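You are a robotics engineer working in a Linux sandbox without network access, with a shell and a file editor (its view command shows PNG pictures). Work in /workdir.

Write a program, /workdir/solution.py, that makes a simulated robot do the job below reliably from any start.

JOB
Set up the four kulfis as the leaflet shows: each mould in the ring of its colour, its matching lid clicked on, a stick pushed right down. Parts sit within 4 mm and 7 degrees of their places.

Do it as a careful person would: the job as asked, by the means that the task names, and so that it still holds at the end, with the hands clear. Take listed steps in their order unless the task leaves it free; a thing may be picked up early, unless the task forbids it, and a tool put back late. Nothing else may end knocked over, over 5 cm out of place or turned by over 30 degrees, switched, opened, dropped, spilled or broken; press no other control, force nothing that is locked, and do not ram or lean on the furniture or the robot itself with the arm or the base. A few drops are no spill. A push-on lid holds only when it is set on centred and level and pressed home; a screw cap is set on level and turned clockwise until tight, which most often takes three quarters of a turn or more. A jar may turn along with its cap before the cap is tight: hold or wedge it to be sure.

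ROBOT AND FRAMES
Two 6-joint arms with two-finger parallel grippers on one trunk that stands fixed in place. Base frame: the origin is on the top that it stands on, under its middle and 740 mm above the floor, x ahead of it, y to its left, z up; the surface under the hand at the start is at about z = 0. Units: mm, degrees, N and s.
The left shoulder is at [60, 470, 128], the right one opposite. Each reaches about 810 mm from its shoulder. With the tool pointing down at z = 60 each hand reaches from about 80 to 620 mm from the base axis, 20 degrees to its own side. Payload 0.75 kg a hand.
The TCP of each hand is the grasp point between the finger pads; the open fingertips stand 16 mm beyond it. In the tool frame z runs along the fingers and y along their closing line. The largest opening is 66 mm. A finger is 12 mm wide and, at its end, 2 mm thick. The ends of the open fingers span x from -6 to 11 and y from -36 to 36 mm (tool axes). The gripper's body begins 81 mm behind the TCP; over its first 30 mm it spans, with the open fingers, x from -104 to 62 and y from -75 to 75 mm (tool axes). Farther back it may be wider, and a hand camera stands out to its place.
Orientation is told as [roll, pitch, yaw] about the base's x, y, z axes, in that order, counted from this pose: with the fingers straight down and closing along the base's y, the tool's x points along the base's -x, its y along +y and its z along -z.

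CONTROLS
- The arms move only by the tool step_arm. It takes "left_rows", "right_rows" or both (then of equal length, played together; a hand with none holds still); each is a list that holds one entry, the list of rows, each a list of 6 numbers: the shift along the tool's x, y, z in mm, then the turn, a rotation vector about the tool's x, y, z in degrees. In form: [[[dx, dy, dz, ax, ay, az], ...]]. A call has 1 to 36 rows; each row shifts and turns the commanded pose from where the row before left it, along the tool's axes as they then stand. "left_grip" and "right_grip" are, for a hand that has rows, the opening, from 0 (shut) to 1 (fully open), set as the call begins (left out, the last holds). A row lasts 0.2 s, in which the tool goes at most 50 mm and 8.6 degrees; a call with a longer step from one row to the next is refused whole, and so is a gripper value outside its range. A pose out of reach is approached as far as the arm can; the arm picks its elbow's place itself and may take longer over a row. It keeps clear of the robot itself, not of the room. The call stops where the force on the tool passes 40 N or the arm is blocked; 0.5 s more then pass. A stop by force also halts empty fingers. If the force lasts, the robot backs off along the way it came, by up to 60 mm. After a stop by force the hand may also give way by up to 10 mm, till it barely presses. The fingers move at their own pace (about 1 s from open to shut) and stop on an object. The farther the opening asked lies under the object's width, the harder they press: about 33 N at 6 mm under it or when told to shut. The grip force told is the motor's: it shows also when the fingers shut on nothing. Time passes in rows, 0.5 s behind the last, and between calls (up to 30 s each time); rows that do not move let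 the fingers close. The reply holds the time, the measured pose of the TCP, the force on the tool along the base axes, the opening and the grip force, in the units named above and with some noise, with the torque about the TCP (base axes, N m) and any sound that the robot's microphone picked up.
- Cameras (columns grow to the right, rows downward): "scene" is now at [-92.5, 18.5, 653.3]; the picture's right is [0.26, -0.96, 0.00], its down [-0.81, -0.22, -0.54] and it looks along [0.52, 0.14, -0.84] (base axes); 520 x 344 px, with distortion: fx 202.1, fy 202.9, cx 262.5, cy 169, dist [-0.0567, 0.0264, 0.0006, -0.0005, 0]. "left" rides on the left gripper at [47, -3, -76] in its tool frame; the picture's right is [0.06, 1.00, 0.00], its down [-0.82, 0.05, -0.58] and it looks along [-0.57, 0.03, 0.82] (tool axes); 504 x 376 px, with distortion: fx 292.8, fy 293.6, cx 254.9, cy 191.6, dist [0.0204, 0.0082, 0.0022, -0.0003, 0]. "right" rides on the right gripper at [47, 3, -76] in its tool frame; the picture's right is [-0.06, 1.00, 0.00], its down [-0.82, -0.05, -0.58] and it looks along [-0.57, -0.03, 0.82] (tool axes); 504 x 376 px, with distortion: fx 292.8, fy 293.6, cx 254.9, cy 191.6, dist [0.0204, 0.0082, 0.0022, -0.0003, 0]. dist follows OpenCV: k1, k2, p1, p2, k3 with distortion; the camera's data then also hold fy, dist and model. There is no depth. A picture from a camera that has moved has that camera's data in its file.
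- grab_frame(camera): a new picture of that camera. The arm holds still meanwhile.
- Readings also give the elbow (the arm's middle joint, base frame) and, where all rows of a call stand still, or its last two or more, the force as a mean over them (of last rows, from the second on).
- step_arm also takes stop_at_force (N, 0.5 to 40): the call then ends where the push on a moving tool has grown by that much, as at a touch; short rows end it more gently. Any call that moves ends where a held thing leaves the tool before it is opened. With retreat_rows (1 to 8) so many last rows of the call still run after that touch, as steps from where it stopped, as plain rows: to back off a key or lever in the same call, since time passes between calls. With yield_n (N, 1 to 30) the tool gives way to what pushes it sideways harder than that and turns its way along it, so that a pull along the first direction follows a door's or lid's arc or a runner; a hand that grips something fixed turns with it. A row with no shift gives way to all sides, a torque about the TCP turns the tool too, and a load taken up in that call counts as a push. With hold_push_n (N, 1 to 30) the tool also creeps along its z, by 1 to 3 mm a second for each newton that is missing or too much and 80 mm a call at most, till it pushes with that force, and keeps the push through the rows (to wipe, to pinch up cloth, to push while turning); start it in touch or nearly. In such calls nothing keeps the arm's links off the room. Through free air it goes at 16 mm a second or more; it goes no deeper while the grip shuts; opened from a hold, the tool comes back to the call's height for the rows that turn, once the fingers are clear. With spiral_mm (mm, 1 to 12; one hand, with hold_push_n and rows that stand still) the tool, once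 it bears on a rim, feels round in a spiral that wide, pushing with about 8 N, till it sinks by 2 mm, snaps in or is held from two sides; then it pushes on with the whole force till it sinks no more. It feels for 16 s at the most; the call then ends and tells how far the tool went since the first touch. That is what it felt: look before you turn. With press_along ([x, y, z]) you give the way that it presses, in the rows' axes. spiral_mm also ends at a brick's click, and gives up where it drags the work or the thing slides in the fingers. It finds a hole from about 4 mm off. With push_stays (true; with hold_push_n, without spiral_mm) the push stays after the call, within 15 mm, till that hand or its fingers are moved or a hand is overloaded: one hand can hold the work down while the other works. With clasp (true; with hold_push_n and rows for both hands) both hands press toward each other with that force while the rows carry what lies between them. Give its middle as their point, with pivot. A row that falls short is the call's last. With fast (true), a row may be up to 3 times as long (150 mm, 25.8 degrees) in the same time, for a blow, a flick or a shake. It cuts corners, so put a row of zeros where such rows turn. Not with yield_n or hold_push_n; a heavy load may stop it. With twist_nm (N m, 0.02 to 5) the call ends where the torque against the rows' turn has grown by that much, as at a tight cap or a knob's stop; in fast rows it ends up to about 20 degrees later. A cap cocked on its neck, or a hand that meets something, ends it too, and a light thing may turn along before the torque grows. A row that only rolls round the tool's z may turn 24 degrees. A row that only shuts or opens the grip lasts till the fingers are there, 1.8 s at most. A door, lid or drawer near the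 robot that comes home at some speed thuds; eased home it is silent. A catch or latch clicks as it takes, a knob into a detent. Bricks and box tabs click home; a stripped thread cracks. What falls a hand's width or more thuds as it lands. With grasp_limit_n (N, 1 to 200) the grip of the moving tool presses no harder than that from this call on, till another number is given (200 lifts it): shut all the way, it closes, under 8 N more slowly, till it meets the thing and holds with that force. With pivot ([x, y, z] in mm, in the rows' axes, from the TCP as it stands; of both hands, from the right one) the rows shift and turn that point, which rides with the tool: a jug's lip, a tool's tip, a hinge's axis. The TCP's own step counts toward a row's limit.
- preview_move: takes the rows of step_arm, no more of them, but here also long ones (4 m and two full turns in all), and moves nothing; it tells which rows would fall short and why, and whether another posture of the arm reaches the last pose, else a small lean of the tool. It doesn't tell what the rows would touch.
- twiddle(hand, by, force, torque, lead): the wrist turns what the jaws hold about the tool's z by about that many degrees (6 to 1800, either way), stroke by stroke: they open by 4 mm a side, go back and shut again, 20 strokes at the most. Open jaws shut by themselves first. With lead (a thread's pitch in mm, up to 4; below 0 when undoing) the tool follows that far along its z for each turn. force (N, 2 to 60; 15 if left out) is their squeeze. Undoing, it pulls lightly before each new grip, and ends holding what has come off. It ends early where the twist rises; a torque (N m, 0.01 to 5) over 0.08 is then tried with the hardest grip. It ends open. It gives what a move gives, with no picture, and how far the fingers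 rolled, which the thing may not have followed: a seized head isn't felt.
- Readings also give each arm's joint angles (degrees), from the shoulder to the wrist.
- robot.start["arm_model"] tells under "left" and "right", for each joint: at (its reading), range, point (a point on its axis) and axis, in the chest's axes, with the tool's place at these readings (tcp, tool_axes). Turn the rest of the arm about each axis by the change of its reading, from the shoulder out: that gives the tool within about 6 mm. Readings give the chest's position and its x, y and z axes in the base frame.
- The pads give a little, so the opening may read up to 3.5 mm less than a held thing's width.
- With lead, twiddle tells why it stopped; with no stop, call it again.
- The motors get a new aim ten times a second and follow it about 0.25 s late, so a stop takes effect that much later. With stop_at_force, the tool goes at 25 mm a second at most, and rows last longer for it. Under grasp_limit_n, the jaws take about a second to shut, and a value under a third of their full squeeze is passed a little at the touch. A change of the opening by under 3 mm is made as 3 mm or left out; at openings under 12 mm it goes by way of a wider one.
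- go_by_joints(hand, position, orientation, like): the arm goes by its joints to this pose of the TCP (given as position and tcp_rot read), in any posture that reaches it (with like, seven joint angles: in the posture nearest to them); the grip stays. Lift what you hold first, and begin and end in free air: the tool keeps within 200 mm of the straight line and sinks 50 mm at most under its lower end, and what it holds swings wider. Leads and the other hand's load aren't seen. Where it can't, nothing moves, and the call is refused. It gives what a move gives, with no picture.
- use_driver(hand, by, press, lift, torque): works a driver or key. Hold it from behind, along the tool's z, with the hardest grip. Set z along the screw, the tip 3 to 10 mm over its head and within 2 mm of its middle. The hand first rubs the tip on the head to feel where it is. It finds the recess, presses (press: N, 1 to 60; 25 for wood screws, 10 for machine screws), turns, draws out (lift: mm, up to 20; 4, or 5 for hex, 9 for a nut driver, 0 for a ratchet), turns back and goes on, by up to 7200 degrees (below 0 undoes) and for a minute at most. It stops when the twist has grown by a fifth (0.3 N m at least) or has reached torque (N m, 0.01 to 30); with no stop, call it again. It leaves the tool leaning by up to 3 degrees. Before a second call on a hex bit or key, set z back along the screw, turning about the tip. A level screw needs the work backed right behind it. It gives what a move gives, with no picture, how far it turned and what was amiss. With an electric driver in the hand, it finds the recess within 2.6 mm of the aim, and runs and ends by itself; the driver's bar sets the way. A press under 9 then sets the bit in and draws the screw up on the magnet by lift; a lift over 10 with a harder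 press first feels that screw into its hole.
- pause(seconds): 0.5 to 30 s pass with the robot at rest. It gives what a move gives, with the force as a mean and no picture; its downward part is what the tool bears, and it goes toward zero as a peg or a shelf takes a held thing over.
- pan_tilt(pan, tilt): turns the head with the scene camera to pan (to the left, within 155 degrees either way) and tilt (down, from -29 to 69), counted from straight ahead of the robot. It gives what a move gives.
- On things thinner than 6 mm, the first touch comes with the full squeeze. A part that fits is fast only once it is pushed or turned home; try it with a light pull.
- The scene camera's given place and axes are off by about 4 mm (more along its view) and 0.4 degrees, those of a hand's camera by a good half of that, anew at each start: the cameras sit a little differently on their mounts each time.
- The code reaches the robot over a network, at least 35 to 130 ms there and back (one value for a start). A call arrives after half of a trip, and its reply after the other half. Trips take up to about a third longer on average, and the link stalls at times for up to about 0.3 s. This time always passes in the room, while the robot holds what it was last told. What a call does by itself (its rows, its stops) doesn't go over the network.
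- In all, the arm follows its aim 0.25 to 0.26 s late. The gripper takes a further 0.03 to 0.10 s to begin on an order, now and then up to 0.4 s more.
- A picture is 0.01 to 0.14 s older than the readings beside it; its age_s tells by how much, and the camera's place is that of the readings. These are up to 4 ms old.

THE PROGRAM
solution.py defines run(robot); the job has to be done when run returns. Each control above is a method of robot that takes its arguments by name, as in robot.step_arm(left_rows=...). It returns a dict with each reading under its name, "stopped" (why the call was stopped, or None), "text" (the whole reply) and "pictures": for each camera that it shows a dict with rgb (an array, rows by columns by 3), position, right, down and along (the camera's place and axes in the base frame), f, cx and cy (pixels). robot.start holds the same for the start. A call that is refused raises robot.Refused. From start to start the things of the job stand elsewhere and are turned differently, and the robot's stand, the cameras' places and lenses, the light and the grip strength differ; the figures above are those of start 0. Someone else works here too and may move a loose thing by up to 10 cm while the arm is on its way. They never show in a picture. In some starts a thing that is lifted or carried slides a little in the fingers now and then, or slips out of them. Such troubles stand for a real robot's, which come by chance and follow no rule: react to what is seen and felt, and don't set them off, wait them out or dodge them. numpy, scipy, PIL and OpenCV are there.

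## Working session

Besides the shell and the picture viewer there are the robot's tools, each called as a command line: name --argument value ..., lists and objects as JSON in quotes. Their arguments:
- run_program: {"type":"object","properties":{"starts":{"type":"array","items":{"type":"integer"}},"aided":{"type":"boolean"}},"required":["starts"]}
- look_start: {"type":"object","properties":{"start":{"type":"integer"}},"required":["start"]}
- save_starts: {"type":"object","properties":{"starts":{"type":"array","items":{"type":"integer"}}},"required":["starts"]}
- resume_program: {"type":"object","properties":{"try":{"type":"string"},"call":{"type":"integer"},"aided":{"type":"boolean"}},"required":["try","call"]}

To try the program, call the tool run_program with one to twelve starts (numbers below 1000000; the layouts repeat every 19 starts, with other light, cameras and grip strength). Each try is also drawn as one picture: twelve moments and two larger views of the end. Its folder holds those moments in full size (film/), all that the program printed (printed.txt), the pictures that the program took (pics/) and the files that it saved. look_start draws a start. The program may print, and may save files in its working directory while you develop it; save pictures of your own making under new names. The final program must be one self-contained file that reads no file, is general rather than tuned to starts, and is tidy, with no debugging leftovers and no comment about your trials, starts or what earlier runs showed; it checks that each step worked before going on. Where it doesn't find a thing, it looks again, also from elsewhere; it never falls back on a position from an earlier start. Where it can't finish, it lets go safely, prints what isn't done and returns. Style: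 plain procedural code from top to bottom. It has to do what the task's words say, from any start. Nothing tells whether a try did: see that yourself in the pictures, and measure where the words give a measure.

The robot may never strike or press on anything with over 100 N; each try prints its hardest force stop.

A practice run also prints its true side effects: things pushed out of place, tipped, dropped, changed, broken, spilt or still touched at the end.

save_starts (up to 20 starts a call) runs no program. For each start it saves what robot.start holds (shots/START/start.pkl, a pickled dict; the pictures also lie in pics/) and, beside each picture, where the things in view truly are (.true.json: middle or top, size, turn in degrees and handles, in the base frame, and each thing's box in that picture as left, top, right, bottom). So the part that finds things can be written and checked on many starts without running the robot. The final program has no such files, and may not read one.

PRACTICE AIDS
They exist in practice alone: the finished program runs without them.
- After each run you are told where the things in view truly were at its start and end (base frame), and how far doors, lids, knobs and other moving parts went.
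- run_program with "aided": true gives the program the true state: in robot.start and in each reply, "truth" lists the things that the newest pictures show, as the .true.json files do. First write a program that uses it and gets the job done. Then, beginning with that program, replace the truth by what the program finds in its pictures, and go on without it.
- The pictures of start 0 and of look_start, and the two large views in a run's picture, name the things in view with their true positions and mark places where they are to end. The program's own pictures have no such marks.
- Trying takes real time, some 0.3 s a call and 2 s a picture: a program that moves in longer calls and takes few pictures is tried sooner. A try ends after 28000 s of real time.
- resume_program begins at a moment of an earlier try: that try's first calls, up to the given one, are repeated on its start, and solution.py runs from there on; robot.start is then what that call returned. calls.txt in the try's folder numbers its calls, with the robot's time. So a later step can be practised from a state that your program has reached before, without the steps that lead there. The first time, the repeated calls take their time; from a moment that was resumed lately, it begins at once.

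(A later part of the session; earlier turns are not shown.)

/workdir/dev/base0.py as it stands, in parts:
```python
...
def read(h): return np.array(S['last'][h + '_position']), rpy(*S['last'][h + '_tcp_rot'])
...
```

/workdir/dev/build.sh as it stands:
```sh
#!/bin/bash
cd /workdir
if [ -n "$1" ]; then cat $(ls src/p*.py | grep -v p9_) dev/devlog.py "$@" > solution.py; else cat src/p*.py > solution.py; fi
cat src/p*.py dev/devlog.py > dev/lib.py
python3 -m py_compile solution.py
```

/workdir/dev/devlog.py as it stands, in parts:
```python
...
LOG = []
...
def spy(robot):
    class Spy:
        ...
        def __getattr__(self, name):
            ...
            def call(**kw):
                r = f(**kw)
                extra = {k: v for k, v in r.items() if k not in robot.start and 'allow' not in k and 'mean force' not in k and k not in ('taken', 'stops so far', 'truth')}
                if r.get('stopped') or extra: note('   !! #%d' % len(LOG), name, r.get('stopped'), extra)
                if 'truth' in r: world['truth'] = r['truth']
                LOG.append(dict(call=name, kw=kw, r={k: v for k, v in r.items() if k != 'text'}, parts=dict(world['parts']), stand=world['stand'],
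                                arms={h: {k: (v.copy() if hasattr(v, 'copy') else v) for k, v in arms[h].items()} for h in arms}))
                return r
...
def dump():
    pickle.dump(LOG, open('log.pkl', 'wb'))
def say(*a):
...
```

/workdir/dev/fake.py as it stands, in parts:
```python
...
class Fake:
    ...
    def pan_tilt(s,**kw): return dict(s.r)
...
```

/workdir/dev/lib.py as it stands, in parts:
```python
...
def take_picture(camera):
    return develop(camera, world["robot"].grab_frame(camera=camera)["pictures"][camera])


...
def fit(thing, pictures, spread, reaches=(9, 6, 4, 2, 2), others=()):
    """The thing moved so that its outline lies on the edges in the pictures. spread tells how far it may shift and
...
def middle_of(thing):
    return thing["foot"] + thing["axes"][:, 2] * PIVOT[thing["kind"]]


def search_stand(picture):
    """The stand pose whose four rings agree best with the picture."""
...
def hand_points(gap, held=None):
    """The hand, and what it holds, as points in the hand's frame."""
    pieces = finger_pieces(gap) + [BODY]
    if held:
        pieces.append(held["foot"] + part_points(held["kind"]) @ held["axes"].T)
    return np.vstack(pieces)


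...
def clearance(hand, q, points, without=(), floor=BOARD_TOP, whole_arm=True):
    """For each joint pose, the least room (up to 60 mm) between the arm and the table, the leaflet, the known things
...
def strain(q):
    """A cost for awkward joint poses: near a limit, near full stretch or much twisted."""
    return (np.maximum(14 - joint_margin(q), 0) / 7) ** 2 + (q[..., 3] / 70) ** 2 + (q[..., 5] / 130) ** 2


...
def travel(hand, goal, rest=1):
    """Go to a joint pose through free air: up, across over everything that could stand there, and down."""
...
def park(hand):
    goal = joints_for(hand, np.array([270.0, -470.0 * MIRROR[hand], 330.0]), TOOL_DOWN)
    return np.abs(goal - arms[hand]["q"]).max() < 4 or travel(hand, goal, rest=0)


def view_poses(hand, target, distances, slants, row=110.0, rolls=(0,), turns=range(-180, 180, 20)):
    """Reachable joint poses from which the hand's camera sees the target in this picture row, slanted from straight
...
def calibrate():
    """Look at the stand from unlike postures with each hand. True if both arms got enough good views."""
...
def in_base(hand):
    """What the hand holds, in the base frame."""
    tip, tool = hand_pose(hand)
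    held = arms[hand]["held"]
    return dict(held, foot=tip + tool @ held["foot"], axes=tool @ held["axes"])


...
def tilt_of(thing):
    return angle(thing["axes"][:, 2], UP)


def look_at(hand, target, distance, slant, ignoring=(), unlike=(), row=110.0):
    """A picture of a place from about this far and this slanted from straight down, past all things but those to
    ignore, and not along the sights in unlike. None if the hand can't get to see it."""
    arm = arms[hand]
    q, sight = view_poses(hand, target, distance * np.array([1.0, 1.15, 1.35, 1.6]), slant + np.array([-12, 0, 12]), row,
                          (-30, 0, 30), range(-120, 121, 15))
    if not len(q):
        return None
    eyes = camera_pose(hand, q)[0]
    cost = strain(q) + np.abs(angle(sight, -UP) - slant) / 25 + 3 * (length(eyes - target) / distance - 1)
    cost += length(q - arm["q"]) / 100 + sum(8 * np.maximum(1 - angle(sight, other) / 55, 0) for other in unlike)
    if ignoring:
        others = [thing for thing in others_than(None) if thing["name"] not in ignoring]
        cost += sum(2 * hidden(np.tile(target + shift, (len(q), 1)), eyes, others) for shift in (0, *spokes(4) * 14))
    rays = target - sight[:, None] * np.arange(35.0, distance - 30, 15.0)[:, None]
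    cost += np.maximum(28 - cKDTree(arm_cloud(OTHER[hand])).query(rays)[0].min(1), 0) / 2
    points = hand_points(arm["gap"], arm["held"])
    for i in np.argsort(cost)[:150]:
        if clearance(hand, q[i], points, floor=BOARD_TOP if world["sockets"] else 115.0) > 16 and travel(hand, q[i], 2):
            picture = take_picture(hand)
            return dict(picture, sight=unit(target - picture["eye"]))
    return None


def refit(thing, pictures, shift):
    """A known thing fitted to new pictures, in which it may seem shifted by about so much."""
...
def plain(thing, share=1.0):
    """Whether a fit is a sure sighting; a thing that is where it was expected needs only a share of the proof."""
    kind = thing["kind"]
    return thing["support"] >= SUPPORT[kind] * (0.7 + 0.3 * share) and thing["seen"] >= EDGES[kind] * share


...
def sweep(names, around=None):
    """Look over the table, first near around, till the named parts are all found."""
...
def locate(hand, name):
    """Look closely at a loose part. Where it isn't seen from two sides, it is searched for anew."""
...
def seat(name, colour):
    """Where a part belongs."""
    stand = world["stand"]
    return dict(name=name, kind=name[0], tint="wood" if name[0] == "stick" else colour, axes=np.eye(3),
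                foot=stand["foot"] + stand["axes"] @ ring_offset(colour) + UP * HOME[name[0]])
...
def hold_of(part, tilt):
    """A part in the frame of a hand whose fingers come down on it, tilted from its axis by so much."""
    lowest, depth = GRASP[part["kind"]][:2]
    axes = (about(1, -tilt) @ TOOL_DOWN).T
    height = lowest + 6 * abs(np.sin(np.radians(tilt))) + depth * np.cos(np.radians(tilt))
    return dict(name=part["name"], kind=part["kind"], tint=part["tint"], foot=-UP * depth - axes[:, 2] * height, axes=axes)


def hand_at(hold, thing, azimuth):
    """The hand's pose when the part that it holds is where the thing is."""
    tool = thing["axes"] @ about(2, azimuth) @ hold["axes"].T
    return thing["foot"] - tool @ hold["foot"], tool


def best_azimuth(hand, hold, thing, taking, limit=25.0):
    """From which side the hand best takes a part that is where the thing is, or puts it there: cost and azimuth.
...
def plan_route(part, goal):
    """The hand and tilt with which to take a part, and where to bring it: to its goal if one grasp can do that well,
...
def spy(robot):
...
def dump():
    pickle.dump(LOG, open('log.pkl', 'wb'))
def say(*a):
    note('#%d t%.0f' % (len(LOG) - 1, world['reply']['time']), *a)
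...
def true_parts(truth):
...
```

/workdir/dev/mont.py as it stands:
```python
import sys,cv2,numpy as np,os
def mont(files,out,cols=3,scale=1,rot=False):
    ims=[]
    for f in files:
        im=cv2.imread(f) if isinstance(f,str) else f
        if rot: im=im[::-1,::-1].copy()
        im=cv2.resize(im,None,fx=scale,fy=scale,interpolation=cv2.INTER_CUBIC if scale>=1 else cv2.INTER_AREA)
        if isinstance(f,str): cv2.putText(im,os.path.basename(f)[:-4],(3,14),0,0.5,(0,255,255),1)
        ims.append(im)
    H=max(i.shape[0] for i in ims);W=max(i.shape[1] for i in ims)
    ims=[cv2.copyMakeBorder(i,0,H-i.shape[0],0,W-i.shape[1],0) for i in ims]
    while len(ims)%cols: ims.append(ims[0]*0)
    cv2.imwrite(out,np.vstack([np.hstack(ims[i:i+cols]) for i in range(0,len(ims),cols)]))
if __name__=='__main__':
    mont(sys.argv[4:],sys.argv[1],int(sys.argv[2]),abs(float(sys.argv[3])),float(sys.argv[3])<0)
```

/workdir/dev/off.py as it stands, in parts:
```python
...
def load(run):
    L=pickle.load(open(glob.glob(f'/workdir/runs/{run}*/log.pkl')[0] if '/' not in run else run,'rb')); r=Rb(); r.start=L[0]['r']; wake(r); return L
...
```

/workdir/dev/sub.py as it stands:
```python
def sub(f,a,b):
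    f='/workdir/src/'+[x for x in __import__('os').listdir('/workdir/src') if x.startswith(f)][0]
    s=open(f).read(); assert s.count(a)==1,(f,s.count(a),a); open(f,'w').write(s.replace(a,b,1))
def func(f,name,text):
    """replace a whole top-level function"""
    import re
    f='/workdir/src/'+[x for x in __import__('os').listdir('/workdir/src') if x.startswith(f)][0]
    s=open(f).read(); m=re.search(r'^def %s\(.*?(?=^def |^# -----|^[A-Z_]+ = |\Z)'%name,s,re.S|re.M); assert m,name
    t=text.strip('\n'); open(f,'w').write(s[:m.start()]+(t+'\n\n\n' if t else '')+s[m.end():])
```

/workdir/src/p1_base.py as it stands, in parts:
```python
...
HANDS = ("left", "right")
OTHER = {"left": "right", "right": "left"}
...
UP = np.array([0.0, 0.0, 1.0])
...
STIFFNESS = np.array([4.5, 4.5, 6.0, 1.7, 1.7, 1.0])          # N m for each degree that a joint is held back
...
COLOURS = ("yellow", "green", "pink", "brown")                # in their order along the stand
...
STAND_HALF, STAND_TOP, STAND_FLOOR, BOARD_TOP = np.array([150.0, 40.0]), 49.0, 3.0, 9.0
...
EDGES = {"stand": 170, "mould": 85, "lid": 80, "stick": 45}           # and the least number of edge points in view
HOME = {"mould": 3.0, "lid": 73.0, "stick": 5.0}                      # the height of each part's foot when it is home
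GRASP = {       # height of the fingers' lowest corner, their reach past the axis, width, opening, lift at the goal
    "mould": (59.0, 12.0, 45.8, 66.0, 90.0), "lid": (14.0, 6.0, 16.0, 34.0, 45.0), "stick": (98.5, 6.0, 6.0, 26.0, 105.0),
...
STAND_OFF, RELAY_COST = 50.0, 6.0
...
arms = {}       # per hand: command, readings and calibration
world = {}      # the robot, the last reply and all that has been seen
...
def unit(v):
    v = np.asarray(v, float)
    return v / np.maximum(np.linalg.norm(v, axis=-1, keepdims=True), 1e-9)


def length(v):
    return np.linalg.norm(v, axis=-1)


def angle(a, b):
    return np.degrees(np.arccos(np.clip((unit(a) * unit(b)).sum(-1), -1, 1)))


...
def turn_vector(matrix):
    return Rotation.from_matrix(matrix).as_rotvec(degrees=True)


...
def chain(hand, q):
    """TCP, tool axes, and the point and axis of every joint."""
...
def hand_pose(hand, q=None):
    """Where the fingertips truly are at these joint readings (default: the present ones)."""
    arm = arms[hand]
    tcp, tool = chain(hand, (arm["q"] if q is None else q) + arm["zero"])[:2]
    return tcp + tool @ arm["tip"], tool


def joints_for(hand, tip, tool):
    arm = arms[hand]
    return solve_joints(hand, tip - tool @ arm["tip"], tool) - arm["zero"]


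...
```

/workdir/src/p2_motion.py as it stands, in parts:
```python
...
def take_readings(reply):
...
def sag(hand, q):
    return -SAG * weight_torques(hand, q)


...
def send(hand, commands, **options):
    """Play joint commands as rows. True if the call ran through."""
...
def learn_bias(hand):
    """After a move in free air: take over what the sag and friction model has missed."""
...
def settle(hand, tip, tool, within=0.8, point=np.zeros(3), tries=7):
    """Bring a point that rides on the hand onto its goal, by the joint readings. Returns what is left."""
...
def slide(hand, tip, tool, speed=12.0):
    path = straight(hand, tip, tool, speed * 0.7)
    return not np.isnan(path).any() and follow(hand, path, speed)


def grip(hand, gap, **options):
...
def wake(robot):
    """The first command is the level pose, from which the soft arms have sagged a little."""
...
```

```bash
cd /workdir && cat > src/p8_handle.py <<'E'
# ---------------------------------------------------------------- handling parts

def upright_in_hand(held, axis):
    """The hold with the part's axis set, its own y axis kept along the fingers' closing line."""
    x = unit(np.cross([0.0, 1.0, 0.0], axis))
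    return dict(held, axes=np.stack([x, np.cross(axis, x), axis], -1))


def holding(hand):
    """Whether the fingers still have their part; if not, it is forgotten."""
    arm = arms[hand]
    if arm["held"] and not -4.5 < arm["gap"] - GRASP[arm["held"]["kind"]][2] < 3.0:
        arm["held"] = None
    return arm["held"] is not None


def back_off(hand, distance=STAND_OFF):
    tip, tool = hand_pose(hand)
    return slide(hand, tip - tool[:, 2] * distance, tool, 16.0)


def pick(hand, name, tilt):
    """Come up to a part in two stages, looking at it from each, take it and lift it. True if the hand has it."""
    arm, part = arms[hand], world["parts"][name]
    hold, pictures = hold_of(part, tilt), []
    azimuth = best_azimuth(hand, hold, part, True)[1]
    if azimuth is None:
        return False
    grip(hand, GRASP[name[0]][3])
    for back, shift in ((STAND_OFF, 5.0), (18.0, 3.0)):
        tip, tool = hand_at(hold, part, azimuth)
        tip = tip - tool[:, 2] * back
        if not (slide(hand, tip, tool) if pictures else travel(hand, joints_for(hand, tip, tool))):
            break
        learn_bias(hand)
        pictures.append(take_picture(hand))
        seen = refit(part, pictures[-1:], shift)
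        say('  pick look', back, seen['foot'] - part['foot'], tilt_of(seen), seen['support'], seen['seen'])
        if not plain(seen, 0.3):
            break
        part = world["parts"][name] = refit(seen, pictures, 2.0)
    else:
        tip, tool = hand_at(hold, part, azimuth)
        if slide(hand, tip, tool, 6.0) and settle(hand, tip, tool, 1.5, tries=3) < 4:
            grip(hand, 0.0)
            tip, tool = hand_pose(hand)
            axis = unit(tool.T @ part["axes"][:, 2] * [1, 0, 1])
            height = -hold["foot"] @ hold["axes"][:, 2]
            gripped = tool.T @ (part["foot"] + part["axes"][:, 2] * height - tip) * [1, 0, 1]
            arm["held"] = upright_in_hand(dict(hold, foot=gripped - axis * height), axis)
            say('  gripped', arm['gap'], arm['held']['foot'] - hold['foot'], angle(axis, hold['axes'][:, 2]))
            if holding(hand):
                del world["parts"][name]
                slide(hand, tip + UP * 40, tool, 8.0)
                return holding(hand)
            grip(hand, GRASP[name[0]][3])
    if pictures:
        back_off(hand)
    return False


def release(hand):
    """Open the fingers a little, note where the part is left, and draw back."""
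    part = in_base(hand)
    grip(hand, GRASP[part["kind"]][2] + 10)
    arms[hand]["held"] = None
    world["parts"][part["name"]] = part
    back_off(hand)


def watch(hand, target, views):
    """The other hand looks at the held part and at its target from a new side. The hold is then corrected so that
    the part lies against the target as all views show it. False if the target or the part isn't seen."""
    arm, held = arms[hand], in_base(hand)
    mouth = target["mouth"]
    aim = (mouth + held["foot"] + held["axes"][:, 2] * 20) / 2
    for _ in range(3):
        picture = look_at(OTHER[hand], aim, 170, 62, [target["name"], held["name"], "stand"],
                          [view["sight"] for view in views], row=140.0)
        if not picture:
            return False
        seen = refit(target, [picture], 5.0)
        tip, tool = hand_pose(hand)
        eye = picture["eye"] + middle_of(target) - middle_of(seen)
        views.append(dict(picture, eye=(eye - tip) @ tool, axes=tool.T @ picture["axes"], sure=plain(seen, 0.4)))
        say('  target', middle_of(seen) - middle_of(target), seen['support'], seen['seen'], 'sight', picture['sight'], length(aim - eye))
        if views[-1]["sure"]:
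            newest = fit(arm["held"], views[-1:], [5, 4, 5, 1.5, 5, 1.5], (14, 10, 6, 4, 2, 2))
            say('  held', newest['foot'] - arm['held']['foot'], turn_vector(newest['axes'] @ arm['held']['axes'].T), newest['support'], newest['seen'])
            views[-1]["sure"] = plain(newest, 0.4)
        if views[-1]["sure"]:
            joint = fit(newest, [view for view in views if view["sure"]], [3, 3, 3, 1.5, 3, 1.5], (4, 2, 2))
            say('  joint', joint['foot'] - arm['held']['foot'], turn_vector(joint['axes'] @ arm['held']['axes'].T), joint['support'], np.sqrt(np.diag(joint['covariance'])))
            arm["held"] = upright_in_hand(joint, joint["axes"][:, 2])
            return True
    return False


def pose_over(hand, goal, azimuth, height):
    """The hand's pose with its part's foot at this height over the goal."""
    return hand_at(arms[hand]["held"], dict(goal, foot=np.r_[goal["foot"][:2], height]), azimuth)


def line_up(hand, colour):
    """Bring the held part just over its seat and true it up there by the other hand's camera. Returns the azimuth."""
    arm, name = arms[hand], arms[hand]["held"]["name"]
    goal, mouth = seat(name, colour), MOUTH[name[0]]
    target = {"mould": world["stand"], "lid": world["parts"].get(("mould", colour)), "stick": world["parts"].get(("lid", colour))}[name[0]]
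    target = dict(target, mouth=np.r_[goal["foot"][:2], mouth])
    azimuth = best_azimuth(hand, arm["held"], goal, False)[1]
    if azimuth is None or not travel(hand, joints_for(hand, *pose_over(hand, goal, azimuth, mouth + 36))):
        return None
    arm["planned"] = [joints_for(hand, *pose_over(hand, goal, azimuth, z)) for z in np.linspace(HOME[name[0]], mouth, 4)]
    views = []
    lined = (watch(hand, target, views) and slide(hand, *pose_over(hand, goal, azimuth, mouth + 12))
             and watch(hand, target, views))
    arm["planned"] = []
    return azimuth if lined else None


def bend(hand, q, point, force):
    """How far the joint commands have to lead to bear down with this force at a point."""
    _, _, joints, axes = chain(hand, q + arms[hand]["zero"])
    return -np.cross(axes, point - joints)[:, 2] * force / 1000 / STIFFNESS
E
./py - <<'E'
from sub import *
sub('p1','''GRASP = {  ''','''MOUTH = {"mould": STAND_TOP, "lid": 83.0, "stick": 94.0}               # the height at which its foot goes in
GRASP = {  ''')
E
cat > dev/t_job1.py <<'E'
def run(robot):
    wake(spy(robot)); robot = world['robot']
    try: main(robot)
    finally: dump()
def truth_of(name):
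    T = true_parts(world.get('truth', []))
    return {k: (v['t']['centre'], v['t']['tilt']) for k, v in T.items() if k[0] == name[0] and (k == name or k[0] == 'stick')}
def state(hand, goal, tag=''):
    p = in_base(hand); r = world['reply']
    say('   ', tag, 'foot', p['foot'] - goal['foot'] * [1, 1, 0], 'tilt %.1f' % tilt_of(p), 'F', arms[hand]['force'], 'gap', arms[hand]['gap'], 'lead', arms[hand]['command'] - arms[hand]['q'])
def main(robot):
    for h in HANDS: park(h)
    take_readings(robot.pan_tilt(pan=8, tilt=55)); p = world['overview'] = take_picture('scene')
    world['stand'] = search_stand(p)
    say(calibrate())
    names = [(k, c) for k in ('lid', 'mould') for c in COLOURS] + [('stick', i) for i in range(4)]
    say(sweep(names))
    world['sockets'] = [dict(kind='socket', foot=p['foot'] * [1, 1, 0], axes=np.eye(3)) for n, p in world['parts'].items() if n[0] == 'stick']
    for n, p in world['parts'].items(): say(n, p['foot'], tilt_of(p))
    for kind in ('mould', 'lid', 'stick'):
        for i, colour in enumerate(COLOURS[1:3]):
            name = (kind, colour if kind != 'stick' else i); say('=====', name)
            for attempt in range(4):
                hand = 'left' if kind == 'mould' else 'right'; park(OTHER[hand]); grip(hand, 66)
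                if not locate(hand, name): say('not located'); continue
                goal = seat(name, colour); route = plan_route(world['parts'][name], goal); say('route', route[:3], route[3] is goal)
                hand = route[1]; park(OTHER[hand]); grip(OTHER[hand], 66)
                if pick(hand, name, route[2]): break
            else: return
            az = line_up(hand, colour)
            if az is None: say('no line up'); return
            arm = arms[hand]; held = arm['held']
            state(hand, goal, 'lined')
            pose = pose_over(hand, goal, az, MOUTH[kind] + 4); slide(hand, *pose, 6); state(hand, goal, 'low'); learn_bias(hand)
            settle(hand, *pose, 0.7, held['foot'], 4); state(hand, goal, 'settled')
            take_picture(OTHER[hand]); say(truth_of(name))
            steps = dict(mould=np.linspace(45, 3, 7), lid=np.arange(84, 71, -2.0), stick=np.r_[np.arange(94, 76, -3), np.arange(70, 0, -8)])[kind]
            for z in steps:
                slide(hand, *pose_over(hand, goal, az, z), 4); state(hand, goal, 'z%.0f' % z)
                if in_base(hand)['foot'][2] > z + 5: break
            if kind != 'mould':
                take_picture(OTHER[hand]); say(truth_of(name))
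                z = in_base(hand)['foot'][2]; q = joints_for(hand, *pose_over(hand, goal, az, z))
                for f in range(4, 34, 4):
                    c = q + sag(hand, q) + arm['bias'] + bend(hand, q, in_base(hand)['foot'], f) * 1.0
                    ok = send(hand, list(np.linspace(arm['command'], c, 3)[1:]) + [c] * 2); state(hand, goal, 'f%d' % f)
                    if not ok or in_base(hand)['foot'][2] < z - 12: break
                take_picture(OTHER[hand]); say(truth_of(name))
                q = arm['q']; send(hand, list(np.linspace(arm['command'], q + sag(hand, q) + arm['bias'], 5)[1:])); state(hand, goal, 'eased')
            release(hand); world['parts'][name] = goal; world['home'].add(name)
            take_picture(OTHER[hand]); say('released', truth_of(name))
E
dev/build.sh dev/t_job1.py
```

```text
(no output)
```

run_program --starts '[7,9]' --aided true

```text
start 7: the program ran to its end; ended at 127 s after 65 calls; force stops 0; side effects: kulfi pistachio is still touched; picture: runs/010_start7/film.png
truly, at the start (base frame, mm): kulfi stand middle [308.0, -4.0, 25.0], turned 163.0 degrees; mango mould middle [288.0, 412.0, 49.0], turned 79.0 degrees; bamboo stick middle [440.0, -145.0, 67.0], turned -90.0 degrees; pistachio mould middle [335.0, 269.0, 49.0], turned 81.0 degrees; bamboo stick middle [440.0, -185.0, 67.0], turned -90.0 degrees; rose mould middle [269.0, 330.0, 49.0], turned 92.0 degrees; bamboo stick middle [440.0, -225.0, 67.0], turned -90.0 degrees; chocolate mould middle [426.0, 397.0, 49.0], turned -67.0 degrees; bamboo stick middle [440.0, -265.0, 67.0], turned -90.0 degrees; yellow mould lid middle [266.0, -252.0, 20.0], turned -90.0 degrees; green mould lid middle [391.0, -144.0, 20.0],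 turned -78.0 degrees; pink mould lid middle [266.0, -158.0, 20.0], turned -90.0 degrees; brown mould lid middle [354.0, -252.0, 20.0], turned -90.0 degrees; stick board middle [345.0, -205.0, 17.0], turned -90.0 degrees; kulfi leaflet middle [589.0, 100.0, 133.0], turned -92.0 degrees; mould board middle [351.0, 357.0, 5.0], turned -88.0 degrees
truly, at the end (base frame, mm): kulfi stand middle [308.0, -4.0, 25.0], turned 163.0 degrees; mango mould middle [288.0, 412.0, 49.0], turned 79.0 degrees; bamboo stick middle [440.0, -145.0, 67.0], turned -90.0 degrees; pistachio mould middle [337.0, -17.0, 100.0], turned 58.0 degrees; rose mould middle [269.0, 330.0, 49.0], turned 92.0 degrees; chocolate mould middle [426.0, 397.0, 49.0], turned -67.0 degrees; yellow mould lid middle [266.0, -252.0, 20.0], turned -90.0 degrees; green mould lid middle [391.0, -144.0, 20.0], turned -78.0 degrees; pink mould lid middle [266.0, -158.0, 20.0], turned -90.0 degrees; brown mould lid middle [354.0, -252.0, 20.0], turned -90.0 degrees; stick board middle [345.0, -205.0, 17.0], turned -90.0 degrees; kulfi leaflet middle [589.0, 100.0, 133.0], turned -92.0 degrees; mould board middle [351.0, 357.0, 5.0], turned -88.0 degrees; yellow t-shirt middle [283.0, -541.0, 32.0], its own corners (two of the hem, then the upper outer ends) [[204.0, -545.0, 1.0], [276.0, -537.0, 1.0], [332.0, -639.0, 1.0], [228.0, -464.0, 1.0]], the middle of its top edge [367.0, -564.0, 5.0], 21% lying open

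start 9: the program ran to its end; ended at 250 s after 140 calls; force stops 0; side effects: kulfi pistachio lid is still touched; kulfi pistachio lid does not stay where it was left; picture: runs/010_start9/film.png
truly, at the start (base frame, mm): kulfi stand middle [357.0, 50.0, 25.0], turned 42.0 degrees; mango mould middle [338.0, 354.0, 49.0], turned 76.0 degrees; bamboo stick middle [490.0, -195.0, 67.0], turned -90.0 degrees; pistachio mould middle [453.0, 297.0, 49.0], turned 163.0 degrees; bamboo stick middle [490.0, -235.0, 67.0], turned -90.0 degrees; rose mould middle [345.0, 268.0, 49.0], turned 89.0 degrees; bamboo stick middle [490.0, -275.0, 67.0], turned -90.0 degrees; chocolate mould middle [398.0, 419.0, 49.0], turned -178.0 degrees; bamboo stick middle [490.0, -315.0, 67.0], turned -90.0 degrees; yellow mould lid middle [316.0, -302.0, 20.0], turned -90.0 degrees; green mould lid middle [432.0, -191.0, 20.0], turned 34.0 degrees; pink mould lid middle [327.0, -165.0, 20.0], turned 11.0 degrees; brown mould lid middle [420.0, -323.0, 20.0], turned 178.0 degrees; stick board middle [395.0, -255.0, 17.0], turned -90.0 degrees; mould board middle [368.0, 336.0, 5.0], turned -78.0 degrees; kulfi leaflet middle [643.0, 13.0, 133.0], turned -90.0 degrees
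truly, at the end (base frame, mm): kulfi stand middle [357.0, 50.0, 25.0], turned 42.0 degrees; mango mould middle [338.0, 354.0, 49.0], turned 76.0 degrees; bamboo stick middle [490.0, -195.0, 67.0], turned -90.0 degrees; pistachio mould middle [331.0, 25.0, 47.0], turned 125.0 degrees; bamboo stick middle [490.0, -235.0, 67.0], turned -90.0 degrees; rose mould middle [384.0, 73.0, 47.0], turned 36.0 degrees; bamboo stick middle [490.0, -275.0, 67.0], turned -90.0 degrees; chocolate mould middle [398.0, 419.0, 49.0], turned -178.0 degrees; bamboo stick middle [490.0, -315.0, 67.0], turned -90.0 degrees; yellow mould lid middle [316.0, -302.0, 20.0], turned -90.0 degrees; green mould lid middle [329.0, 24.0, 111.0], turned 64.0 degrees; pink mould lid middle [327.0, -165.0, 20.0], turned 11.0 degrees; brown mould lid middle [420.0, -323.0, 20.0], turned 178.0 degrees; kulfi leaflet middle [643.0, 13.0, 133.0], turned -90.0 degrees; mould board middle [368.0, 336.0, 5.0], turned -78.0 degrees; stick board middle [395.0, -255.0, 17.0], turned -90.0 degrees
```

```bash
cd /workdir && tail -n +14 runs/010_start7/log.txt | cut -c1-200; tail -n +15 runs/010_start9/log.txt | cut -c1-220
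```

```text
#47 t99 ('lid', 'pink') [ 267.16 -158.86   10.69] 1.4287408344630845
#47 t99 ===== ('mould', 'green')
#51 t104 route (np.float64(0.042424917945569955), 'left', np.float64(10.0)) True
#55 t108   pick look 50.0 [ 0.02 -0.01  0.07] 0.2900884271564689 0.7218543046357616 128
#57 t110   pick look 18.0 [-1.4   0.16  0.85] 0.409690350678739 0.7168674698795181 138
#60 t114   gripped 44.8 [ 0.26  0.   -0.83] 0.14822090364983165
#64 t125   target [-0.16 -0.37  0.55] 0.8173374613003096 323 sight [ 0.04  0.96 -0.28] 229.410224017502
#64 t125   held [-4.35 -0.26  0.25] [-0.09 -2.47  0.01] 0.7575757575757576 101
#64 t125   joint [-2.68  0.64 -0.53] [-0.6 -1.1  0.1] 0.7692307692307693 [1.08 0.69 0.22 0.61 0.84 1.49]
#65 t127 no line up
#47 t107 ===== ('mould', 'green')
#51 t113 route (np.float64(0.0013069853603379228), 'left', np.float64(0.0)) True
#55 t117   pick look 50.0 [-0.33 -0.34  0.96] 0.17840933204464812 0.5625 120
#57 t119   pick look 18.0 [-0.08  0.62  0.31] 0.18631837381713123 0.6640625 120
#60 t123   gripped 44.6 [ 0.15  0.   -1.12] 0.11397706819652333
#64 t134   target [-0.14 -0.22 -0.18] 0.8865435356200527 379 sight [ 0.22  0.86 -0.46] 271.3416201511136
#64 t134   held [ 0.88 -0.81 -1.49] [ 0.04  0.37 -0.  ] 0.94 80
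#64 t134   joint [ 0.78 -0.9  -1.59] [-0.04  0.45  0.  ] 0.94 [1.26 1.21 0.72 0.61 0.66 1.5 ]
#67 t141   target [-0.24  0.01 -0.07] 0.8621908127208481 283 sight [-0.25  0.94 -0.25] 273.1711336837939
#67 t141   held [-2.98 -0.44 -0.02] [ 0.3   0.9  -0.01] 0.7898550724637681 108
#67 t141   joint [0.74 0.61 0.47] [ 0.43  0.01 -0.01] 0.8451882845188284 [0.39 0.25 0.18 0.3  0.42 1.5 ]
#67 t141     lined foot [ 0.16  2.05 58.72] tilt 0.4 F [-0.5  -0.34 -0.11] gap 44.6 lead [-0.22 -0.09 -1.03  0.01  0.38  0.22]
#68 t142     low foot [ 0.97 -1.23 55.13] tilt 0.6 F [0.7 0.1 0. ] gap 44.6 lead [ 0.23 -0.23 -0.6  -0.09 -0.09  0.32]
#72 t145     settled foot [ 0.91 -0.14 51.65] tilt 0.3 F [ 3.2 -5.1 -0.6] gap 44.6 lead [-0.06 -1.59 -1.17 -0.08  0.36  0.17]
#73 t145 {('mould', 'green'): ([331.0, 26.0, 92.0], 1)}
#74 t147     z45 foot [-0.63 -0.78 45.6 ] tilt 0.2 F [ 0.3 -0.5 -0.1] gap 44.6 lead [-0.05 -0.13 -0.8  -0.13  0.02  0.21]
#75 t149     z38 foot [ 0.11 -1.2  39.98] tilt 0.3 F [ 0.1 -0.8  0. ] gap 44.6 lead [ 0.02 -0.39 -0.69 -0.33  0.02  0.37]
#76 t150     z31 foot [-0.47 -0.53 31.37] tilt 0.3 F [ 1.4 -1.2  0.1] gap 44.6 lead [-0.01  0.   -1.32 -0.2   0.47  0.33]
#77 t151     z24 foot [-0.02  0.47 22.78] tilt 0.1 F [-1.4  1.8 -0.7] gap 44.6 lead [-0.04 -0.1  -1.21 -0.06  0.31  0.34]
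#78 t152     z17 foot [ 0.73 -0.64 17.46] tilt 0.2 F [ 0.2 -0.6  0.1] gap 44.6 lead [ 0.02 -0.13 -0.82 -0.01  0.15  0.41]
#79 t154     z10 foot [ 0.85 -0.82 10.56] tilt 0.2 F [ 0.4 -0.2  1.4] gap 44.6 lead [ 0.02 -0.18 -0.71 -0.    0.1   0.36]
#80 t155     z3 foot [ 1.03 -0.96  6.64] tilt 0.3 F [ 1.4 -0.5  8.8] gap 44.6 lead [-0.02  0.02 -0.47  0.1  -0.25  0.26]
#83 t159 released {('mould', 'green'): ([331.0, 25.0, 47.0], 0)}
#83 t159 ===== ('mould', 'pink')
#87 t168 route (np.float64(0.09259122862328353), 'left', np.float64(0.0)) True
#91 t172   pick look 50.0 [-0.95  1.49  1.24] 1.2093592807741682 0.782051282051282 78
#93 t174   pick look 18.0 [ 0.74 -1.84 -0.48] 0.275446892289589 0.7007874015748031 119
#96 t178   gripped 44.6 [ 0.52  0.   -0.56] 0.05892520568405211
#100 t188   target [-0.09 -0.18 -0.01] 0.6976744186046512 172 sight [ 0.65  0.6  -0.47] 271.09923040096834
#100 t188   held [-0.41  0.35 -0.17] [ 0.16 -1.48  0.  ] 0.7980769230769231 82
#100 t188   joint [-0.36  0.41 -0.11] [ 0.2  -1.52  0.01] 0.7980769230769231 [0.85 0.94 0.45 0.48 0.51 1.5 ]
#103 t197   target [-0.55  0.85 -0.64] 0.7692307692307693 221 sight [-0.22  0.94 -0.25] 272.50406429905047
#103 t197   held [-2.51 -0.45 -1.28] [-0.11  1.31 -0.  ] 0.8378378378378378 114
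#103 t197   joint [-0.38 -0.83 -0.94] [-0.46  1.04 -0.01] 0.8167330677290837 [0.26 0.16 0.14 0.24 0.37 1.5 ]
#103 t197     lined foot [-3.18  0.21 60.01] tilt 1.2 F [ 0.02  0.2  -0.14] gap 44.6 lead [ 0.28  0.15 -1.53 -0.17  0.6   0.39]
#104 t199     low foot [-2.51  0.28 48.63] tilt 0.4 F [ 4.6 -4.5 -0.8] gap 44.6 lead [-0.33 -1.36 -1.11  0.18  0.36 -0.15]
#108 t202     settled foot [-0.42  0.89 53.4 ] tilt 0.1 F [ 3.8 -5.7  0.1] gap 44.6 lead [-0.13 -1.71 -0.76  0.23  0.13  0.12]
#109 t202 {('mould', 'pink'): ([383.0, 75.0, 93.0], 0)}
#110 t204     z45 foot [-0.7  -0.69 45.4 ] tilt 0.2 F [0.2 0.2 0.4] gap 44.6 lead [-0.08 -0.04 -0.96  0.05  0.1   0.25]
#111 t206     z38 foot [-0.28 -1.08 38.29] tilt 0.2 F [-0.4 -0.2 -0.9] gap 44.6 lead [-0.12 -0.18 -0.73 -0.03  0.02  0.24]
#112 t207     z31 foot [ 0.13 -1.1  30.89] tilt 0.3 F [ 1.1 -0.6  0.7] gap 44.6 lead [-0.05 -0.17 -0.82 -0.09  0.18  0.27]
#113 t208     z24 foot [-0.05 -1.06 24.09] tilt 0.2 F [ 1.1 -0.6  0.1] gap 44.6 lead [-0.02 -0.22 -0.7  -0.05  0.03  0.22]
#114 t209     z17 foot [ 0.1  -1.08 16.57] tilt 0.4 F [-0.5 -1.2 -0.7] gap 44.6 lead [-0.08 -0.11 -0.99  0.    0.36  0.21]
#115 t210     z10 foot [-0.28 -1.2  10.47] tilt 0.4 F [ 1.  -0.3  0.7] gap 44.6 lead [-0.08  0.04 -1.08 -0.05  0.37  0.24]
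#116 t212     z3 foot [ 0.29 -2.66  7.04] tilt 0.8 F [ 1.2 -0.9  7.1] gap 44.6 lead [-0.13  0.25 -0.74 -0.11  0.19  0.17]
#119 t216 released {('mould', 'pink'): ([384.0, 73.0, 47.0], 0)}
#119 t216 ===== ('lid', 'green')
#123 t223 route (np.float64(0.20396865747364482), 'right', np.float64(20.0)) True
#127 t230   pick look 50.0 [-0.3   0.54  0.21] 0.19702503651121395 0.8333333333333334 130
#129 t232   pick look 18.0 [ 0.19  0.08 -0.04] 0.24275242814850262 0.75 121
#135 t238   gripped 15.8 [-0.8   0.    1.31] 0.08365292540755774
#139 t248   target [ 0.75 -2.18  2.88] 0.7194244604316546 104 sight [-0.65 -0.7  -0.3 ] 195.02992933486055
#139 t248   held [-0.64  0.91  4.09] [-0.6  -0.84  0.21] 0.8533333333333334 100
#139 t248   joint [-0.63  0.92  4.09] [-0.64 -0.84  0.22] 0.8466666666666667 [0.83 0.26 0.13 0.56 0.37 1.42]
#140 t250 no line up
```

```bash
cd /workdir && sed -n '138,143p' runs/010_start9/calls.txt | cut -c1-150; cat > /tmp/d1.py <<'E'
from off import *
for run,i,hand,col,kind in (('010_start9',140,'right','green','lid'),('010_start7',65,'left','green','mould')):
    L=load(run); e=L[i]
    for h in HANDS: arms[h].update(e['arms'][h])
    world['parts']=dict(e['parts']); world['stand']=e['stand']; take_readings(e['r']); world['sockets']=[dict(kind='socket',foot=np.array([900,0,0.]),axes=np.eye(3))]
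    o=OTHER[hand]; held=in_base(hand); target=held['foot']+[0,0,5]
    print('obs now',arms[o]['q'],clearance(o,arms[o]['q'],hand_points(arms[o]['gap'])),arms[o]['gap'])
    for d in (170,195,230,270):
      for s in (50,62,74):
        q,sight=view_poses(o,target,(d,),(s,),140,(-30,0,30),range(-120,121,15))
        if not len(q): print(d,s,'none'); continue
        c=clearance(o,q,hand_points(66)); az=np.degrees(np.arctan2(sight[:,1],sight[:,0]))
        print(d,s,len(q),'ok',(c>16).sum(),'maxc %.0f'%c.max(),np.unique(az[(c>16)&(strain(q)<4)].round()).astype(int))
E
./py /tmp/d1.py
```

```text
138 248.2 s step_arm
139 248.3 s grab_frame
140 249.6 s step_arm
obs now [ 32.39  47.27  45.02  46.69 110.06 -73.33] 24.890354 66.0
170 50 39 ok 0 maxc -22 []
170 62 39 ok 0 maxc -12 []
170 74 35 ok 0 maxc 14 []
195 50 39 ok 0 maxc -18 []
195 62 38 ok 0 maxc 5 []
195 74 34 ok 11 maxc 29 [-147 -132 -117 -102  -87  -72  -57]
230 50 33 ok 0 maxc -0 []
230 62 35 ok 15 maxc 33 [-147 -132 -117 -102  -87  -72  -57  -42]
230 74 32 ok 22 maxc 54 [-147 -132 -117 -102  -87  -72  -57  -42  -27]
270 50 33 ok 20 maxc 33 [-147 -132 -117 -102  -87  -72  -57  -42]
270 62 33 ok 25 maxc 60 [-147 -132 -117 -102  -87  -72  -57  -42  -27  -12]
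270 74 30 ok 21 maxc 60 [-147 -132 -117 -102  -87  -72  -57  -42  -27]
obs now [ 27.87  10.46 114.55  63.58  59.48 -76.55] 15.910657 66.1
170 50 39 ok 0 maxc -22 []
170 62 37 ok 0 maxc -21 []
170 74 32 ok 0 maxc -5 []
195 50 39 ok 0 maxc -21 []
195 62 37 ok 0 maxc -16 []
195 74 31 ok 0 maxc 9 []
230 50 36 ok 0 maxc -8 []
230 62 33 ok 0 maxc 6 []
230 74 31 ok 11 maxc 37 [ 12  27  42  72  87 102]
270 50 33 ok 3 maxc 24 [42 57 72]
270 62 34 ok 19 maxc 44 [ 12  27  42  57  72  87 102 117 132]
270 74 31 ok 12 maxc 60 [27 42 72 87]
```

```bash
cd /workdir && ./py - <<'E'
from sub import *
sub('p6','''    points = hand_points(arm["gap"], arm["held"])
    for i in np.argsort(cost)[:150]:
        if clearance(hand, q[i], points, floor=BOARD_TOP if world["sockets"] else 115.0) > 16 and travel(hand, q[i], 2):
            picture = take_picture(hand)
            return dict(picture, sight=unit(target - picture["eye"]))
    return None''','''    points, floor = hand_points(arm["gap"], arm["held"])[::3], BOARD_TOP if world["sockets"] else 115.0
    for batch in np.array_split(q[np.argsort(cost)], len(q) // 40 + 1):
        for pose in batch[clearance(hand, batch, points, floor=floor) > 20][:4]:
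            if travel(hand, pose, 2):
                picture = take_picture(hand)
                return dict(picture, sight=unit(target - picture["eye"]))
    return None''')
sub('p8','''aim, 170, 62, [target["name"], held["name"], "stand"],
                          [view["sight"] for view in views], row=140.0)''','''aim, 180, 64, [target["name"], held["name"], "stand"],
                          [view["sight"] for view in views], row=100.0)''')
sub('p1','''MOUTH = {"mould": STAND_TOP, "lid": 83.0, "stick": 94.0} ''','''MOUTH = {"mould": STAND_TOP, "lid": 87.0, "stick": 98.0} ''')
sub('p1','''HOME = {"mould": 3.0, "lid": 73.0, "stick": 5.0} ''','''HOME = {"mould": 7.0, "lid": 77.0, "stick": 9.0} ''')
s=open('dev/devlog.py').read()
s=s.replace("parts=dict(world['parts']), stand=world['stand'],","parts=dict(world['parts']), stand=world['stand'], world={k: (v.copy() if k in ('home', 'white') else v) for k, v in world.items() if k not in ('robot', 'reply', 'parts', 'stand', 'truth', 'overview')},")
s=s.replace("    pickle.dump(LOG,","    LOG[0]['overview'] = world.get('overview')\n    pickle.dump(LOG,")
s+='''
def restore(robot, run, call):
    """state just before call + 1 of an earlier try"""
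    L = pickle.load(open(f'/workdir/runs/{run}/log.pkl', 'rb')); e = L[call + 1]
    world.clear(); world.update(e['world'], robot=spy(robot), parts=dict(e['parts']), stand=e['stand'], overview=L[0]['overview'], reply=L[call]['r'])
    for h in HANDS: arms[h] = e['arms'][h]
    LOG[:] = [dict(x, r={k: v for k, v in x['r'].items() if k != 'pictures'}) if i else x for i, x in enumerate(L[:call + 1])]
'''
open('dev/devlog.py','w').write(s)
s=open('dev/t_job1.py').read()
s=s.replace("np.linspace(45, 3, 7), lid=np.arange(84, 71, -2.0), stick=np.r_[np.arange(94, 76, -3), np.arange(70, 0, -8)])","np.linspace(45, 7, 4), lid=np.arange(88, 73, -2.0), stick=np.r_[np.arange(98, 80, -3), np.arange(72, 0, -8)])").replace("'lead', arms[hand]['command'] - arms[hand]['q'])","'lead', (arms[hand]['command'] - arms[hand]['q'])[:5])")
open('dev/t_job1.py','w').write(s)
E
dev/build.sh dev/t_job1.py
```

```text
(no output)
```

run_program --starts '[7,9]' --aided true

```text
start 7: the program ran to its end; ended at 170 s after 96 calls; force stops 0; side effects: none; picture: runs/011_start7/film.png
truly, at the start (base frame, mm): kulfi stand middle [308.0, -4.0, 25.0], turned 163.0 degrees; mango mould middle [288.0, 412.0, 49.0], turned 79.0 degrees; bamboo stick middle [440.0, -145.0, 67.0], turned -90.0 degrees; pistachio mould middle [335.0, 269.0, 49.0], turned 81.0 degrees; bamboo stick middle [440.0, -185.0, 67.0], turned -90.0 degrees; rose mould middle [269.0, 330.0, 49.0], turned 92.0 degrees; bamboo stick middle [440.0, -225.0, 67.0], turned -90.0 degrees; chocolate mould middle [426.0, 397.0, 49.0], turned -67.0 degrees; bamboo stick middle [440.0, -265.0, 67.0], turned -90.0 degrees; yellow mould lid middle [266.0, -252.0, 20.0], turned -90.0 degrees; green mould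 lid middle [391.0, -144.0, 20.0], turned -78.0 degrees; pink mould lid middle [266.0, -158.0, 20.0], turned -90.0 degrees; brown mould lid middle [354.0, -252.0, 20.0], turned -90.0 degrees; stick board middle [345.0, -205.0, 17.0], turned -90.0 degrees; kulfi leaflet middle [589.0, 100.0, 133.0], turned -92.0 degrees; mould board middle [351.0, 357.0, 5.0], turned -88.0 degrees
truly, at the end (base frame, mm): kulfi stand middle [308.0, -4.0, 25.0], turned 163.0 degrees; mango mould middle [288.0, 412.0, 49.0], turned 79.0 degrees; bamboo stick middle [440.0, -145.0, 67.0], turned -90.0 degrees; pistachio mould middle [343.0, -14.0, 47.0], turned 55.0 degrees; bamboo stick middle [440.0, -185.0, 67.0], turned -90.0 degrees; rose mould middle [288.0, 138.0, 20.0], turned 157.0 degrees; bamboo stick middle [440.0, -225.0, 67.0], turned -90.0 degrees; chocolate mould middle [426.0, 397.0, 49.0], turned -67.0 degrees; bamboo stick middle [440.0, -265.0, 67.0], turned -90.0 degrees; yellow mould lid middle [266.0, -252.0, 20.0], turned -90.0 degrees; green mould lid middle [391.0, -144.0, 20.0], turned -78.0 degrees; pink mould lid middle [266.0, -158.0, 20.0], turned -90.0 degrees; brown mould lid middle [354.0, -252.0, 20.0], turned -90.0 degrees; kulfi leaflet middle [589.0, 100.0, 133.0], turned -92.0 degrees; mould board middle [351.0, 357.0, 5.0], turned -88.0 degrees; yellow t-shirt middle [283.0, -541.0, 32.0], its own corners (two of the hem, then the upper outer ends) [[204.0, -545.0, 1.0], [276.0, -537.0, 1.0], [332.0, -639.0, 1.0], [228.0, -464.0, 1.0]], the middle of its top edge [367.0, -564.0, 5.0], 21% lying open

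start 9: the program ran to its end; ended at 507 s after 321 calls; force stops 0; side effects: none; picture: runs/011_start9/film.png
truly, at the start (base frame, mm): kulfi stand middle [357.0, 50.0, 25.0], turned 42.0 degrees; mango mould middle [338.0, 354.0, 49.0], turned 76.0 degrees; bamboo stick middle [490.0, -195.0, 67.0], turned -90.0 degrees; pistachio mould middle [453.0, 297.0, 49.0], turned 163.0 degrees; bamboo stick middle [490.0, -235.0, 67.0], turned -90.0 degrees; rose mould middle [345.0, 268.0, 49.0], turned 89.0 degrees; bamboo stick middle [490.0, -275.0, 67.0], turned -90.0 degrees; chocolate mould middle [398.0, 419.0, 49.0], turned -178.0 degrees; bamboo stick middle [490.0, -315.0, 67.0], turned -90.0 degrees; yellow mould lid middle [316.0, -302.0, 20.0], turned -90.0 degrees; green mould lid middle [432.0, -191.0, 20.0], turned 34.0 degrees; pink mould lid middle [327.0, -165.0, 20.0], turned 11.0 degrees; brown mould lid middle [420.0, -323.0, 20.0], turned 178.0 degrees; stick board middle [395.0, -255.0, 17.0], turned -90.0 degrees; mould board middle [368.0, 336.0, 5.0], turned -78.0 degrees; kulfi leaflet middle [643.0, 13.0, 133.0], turned -90.0 degrees
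truly, at the end (base frame, mm): kulfi stand middle [357.0, 50.0, 25.0], turned 42.0 degrees; mango mould middle [338.0, 354.0, 49.0], turned 76.0 degrees; bamboo stick middle [490.0, -195.0, 67.0], turned -90.0 degrees; pistachio mould middle [330.0, 28.0, 47.0], turned 131.0 degrees; bamboo stick middle [490.0, -235.0, 67.0], turned -90.0 degrees; rose mould middle [383.0, 74.0, 47.0], turned 46.0 degrees; bamboo stick middle [383.0, 75.0, 77.0], turned -87.0 degrees; chocolate mould middle [398.0, 419.0, 49.0], turned -178.0 degrees; bamboo stick middle [330.0, 29.0, 77.0], turned -46.0 degrees; yellow mould lid middle [316.0, -302.0, 20.0], turned -90.0 degrees; green mould lid middle [330.0, 28.0, 91.0], turned 78.0 degrees; pink mould lid middle [383.0, 74.0, 90.0], turned -4.0 degrees; brown mould lid middle [420.0, -323.0, 20.0], turned 178.0 degrees; mould board middle [368.0, 336.0, 5.0], turned -78.0 degrees; kulfi leaflet middle [643.0, 13.0, 133.0], turned -90.0 degrees; stick board middle [395.0, -255.0, 17.0], turned -90.0 degrees
```

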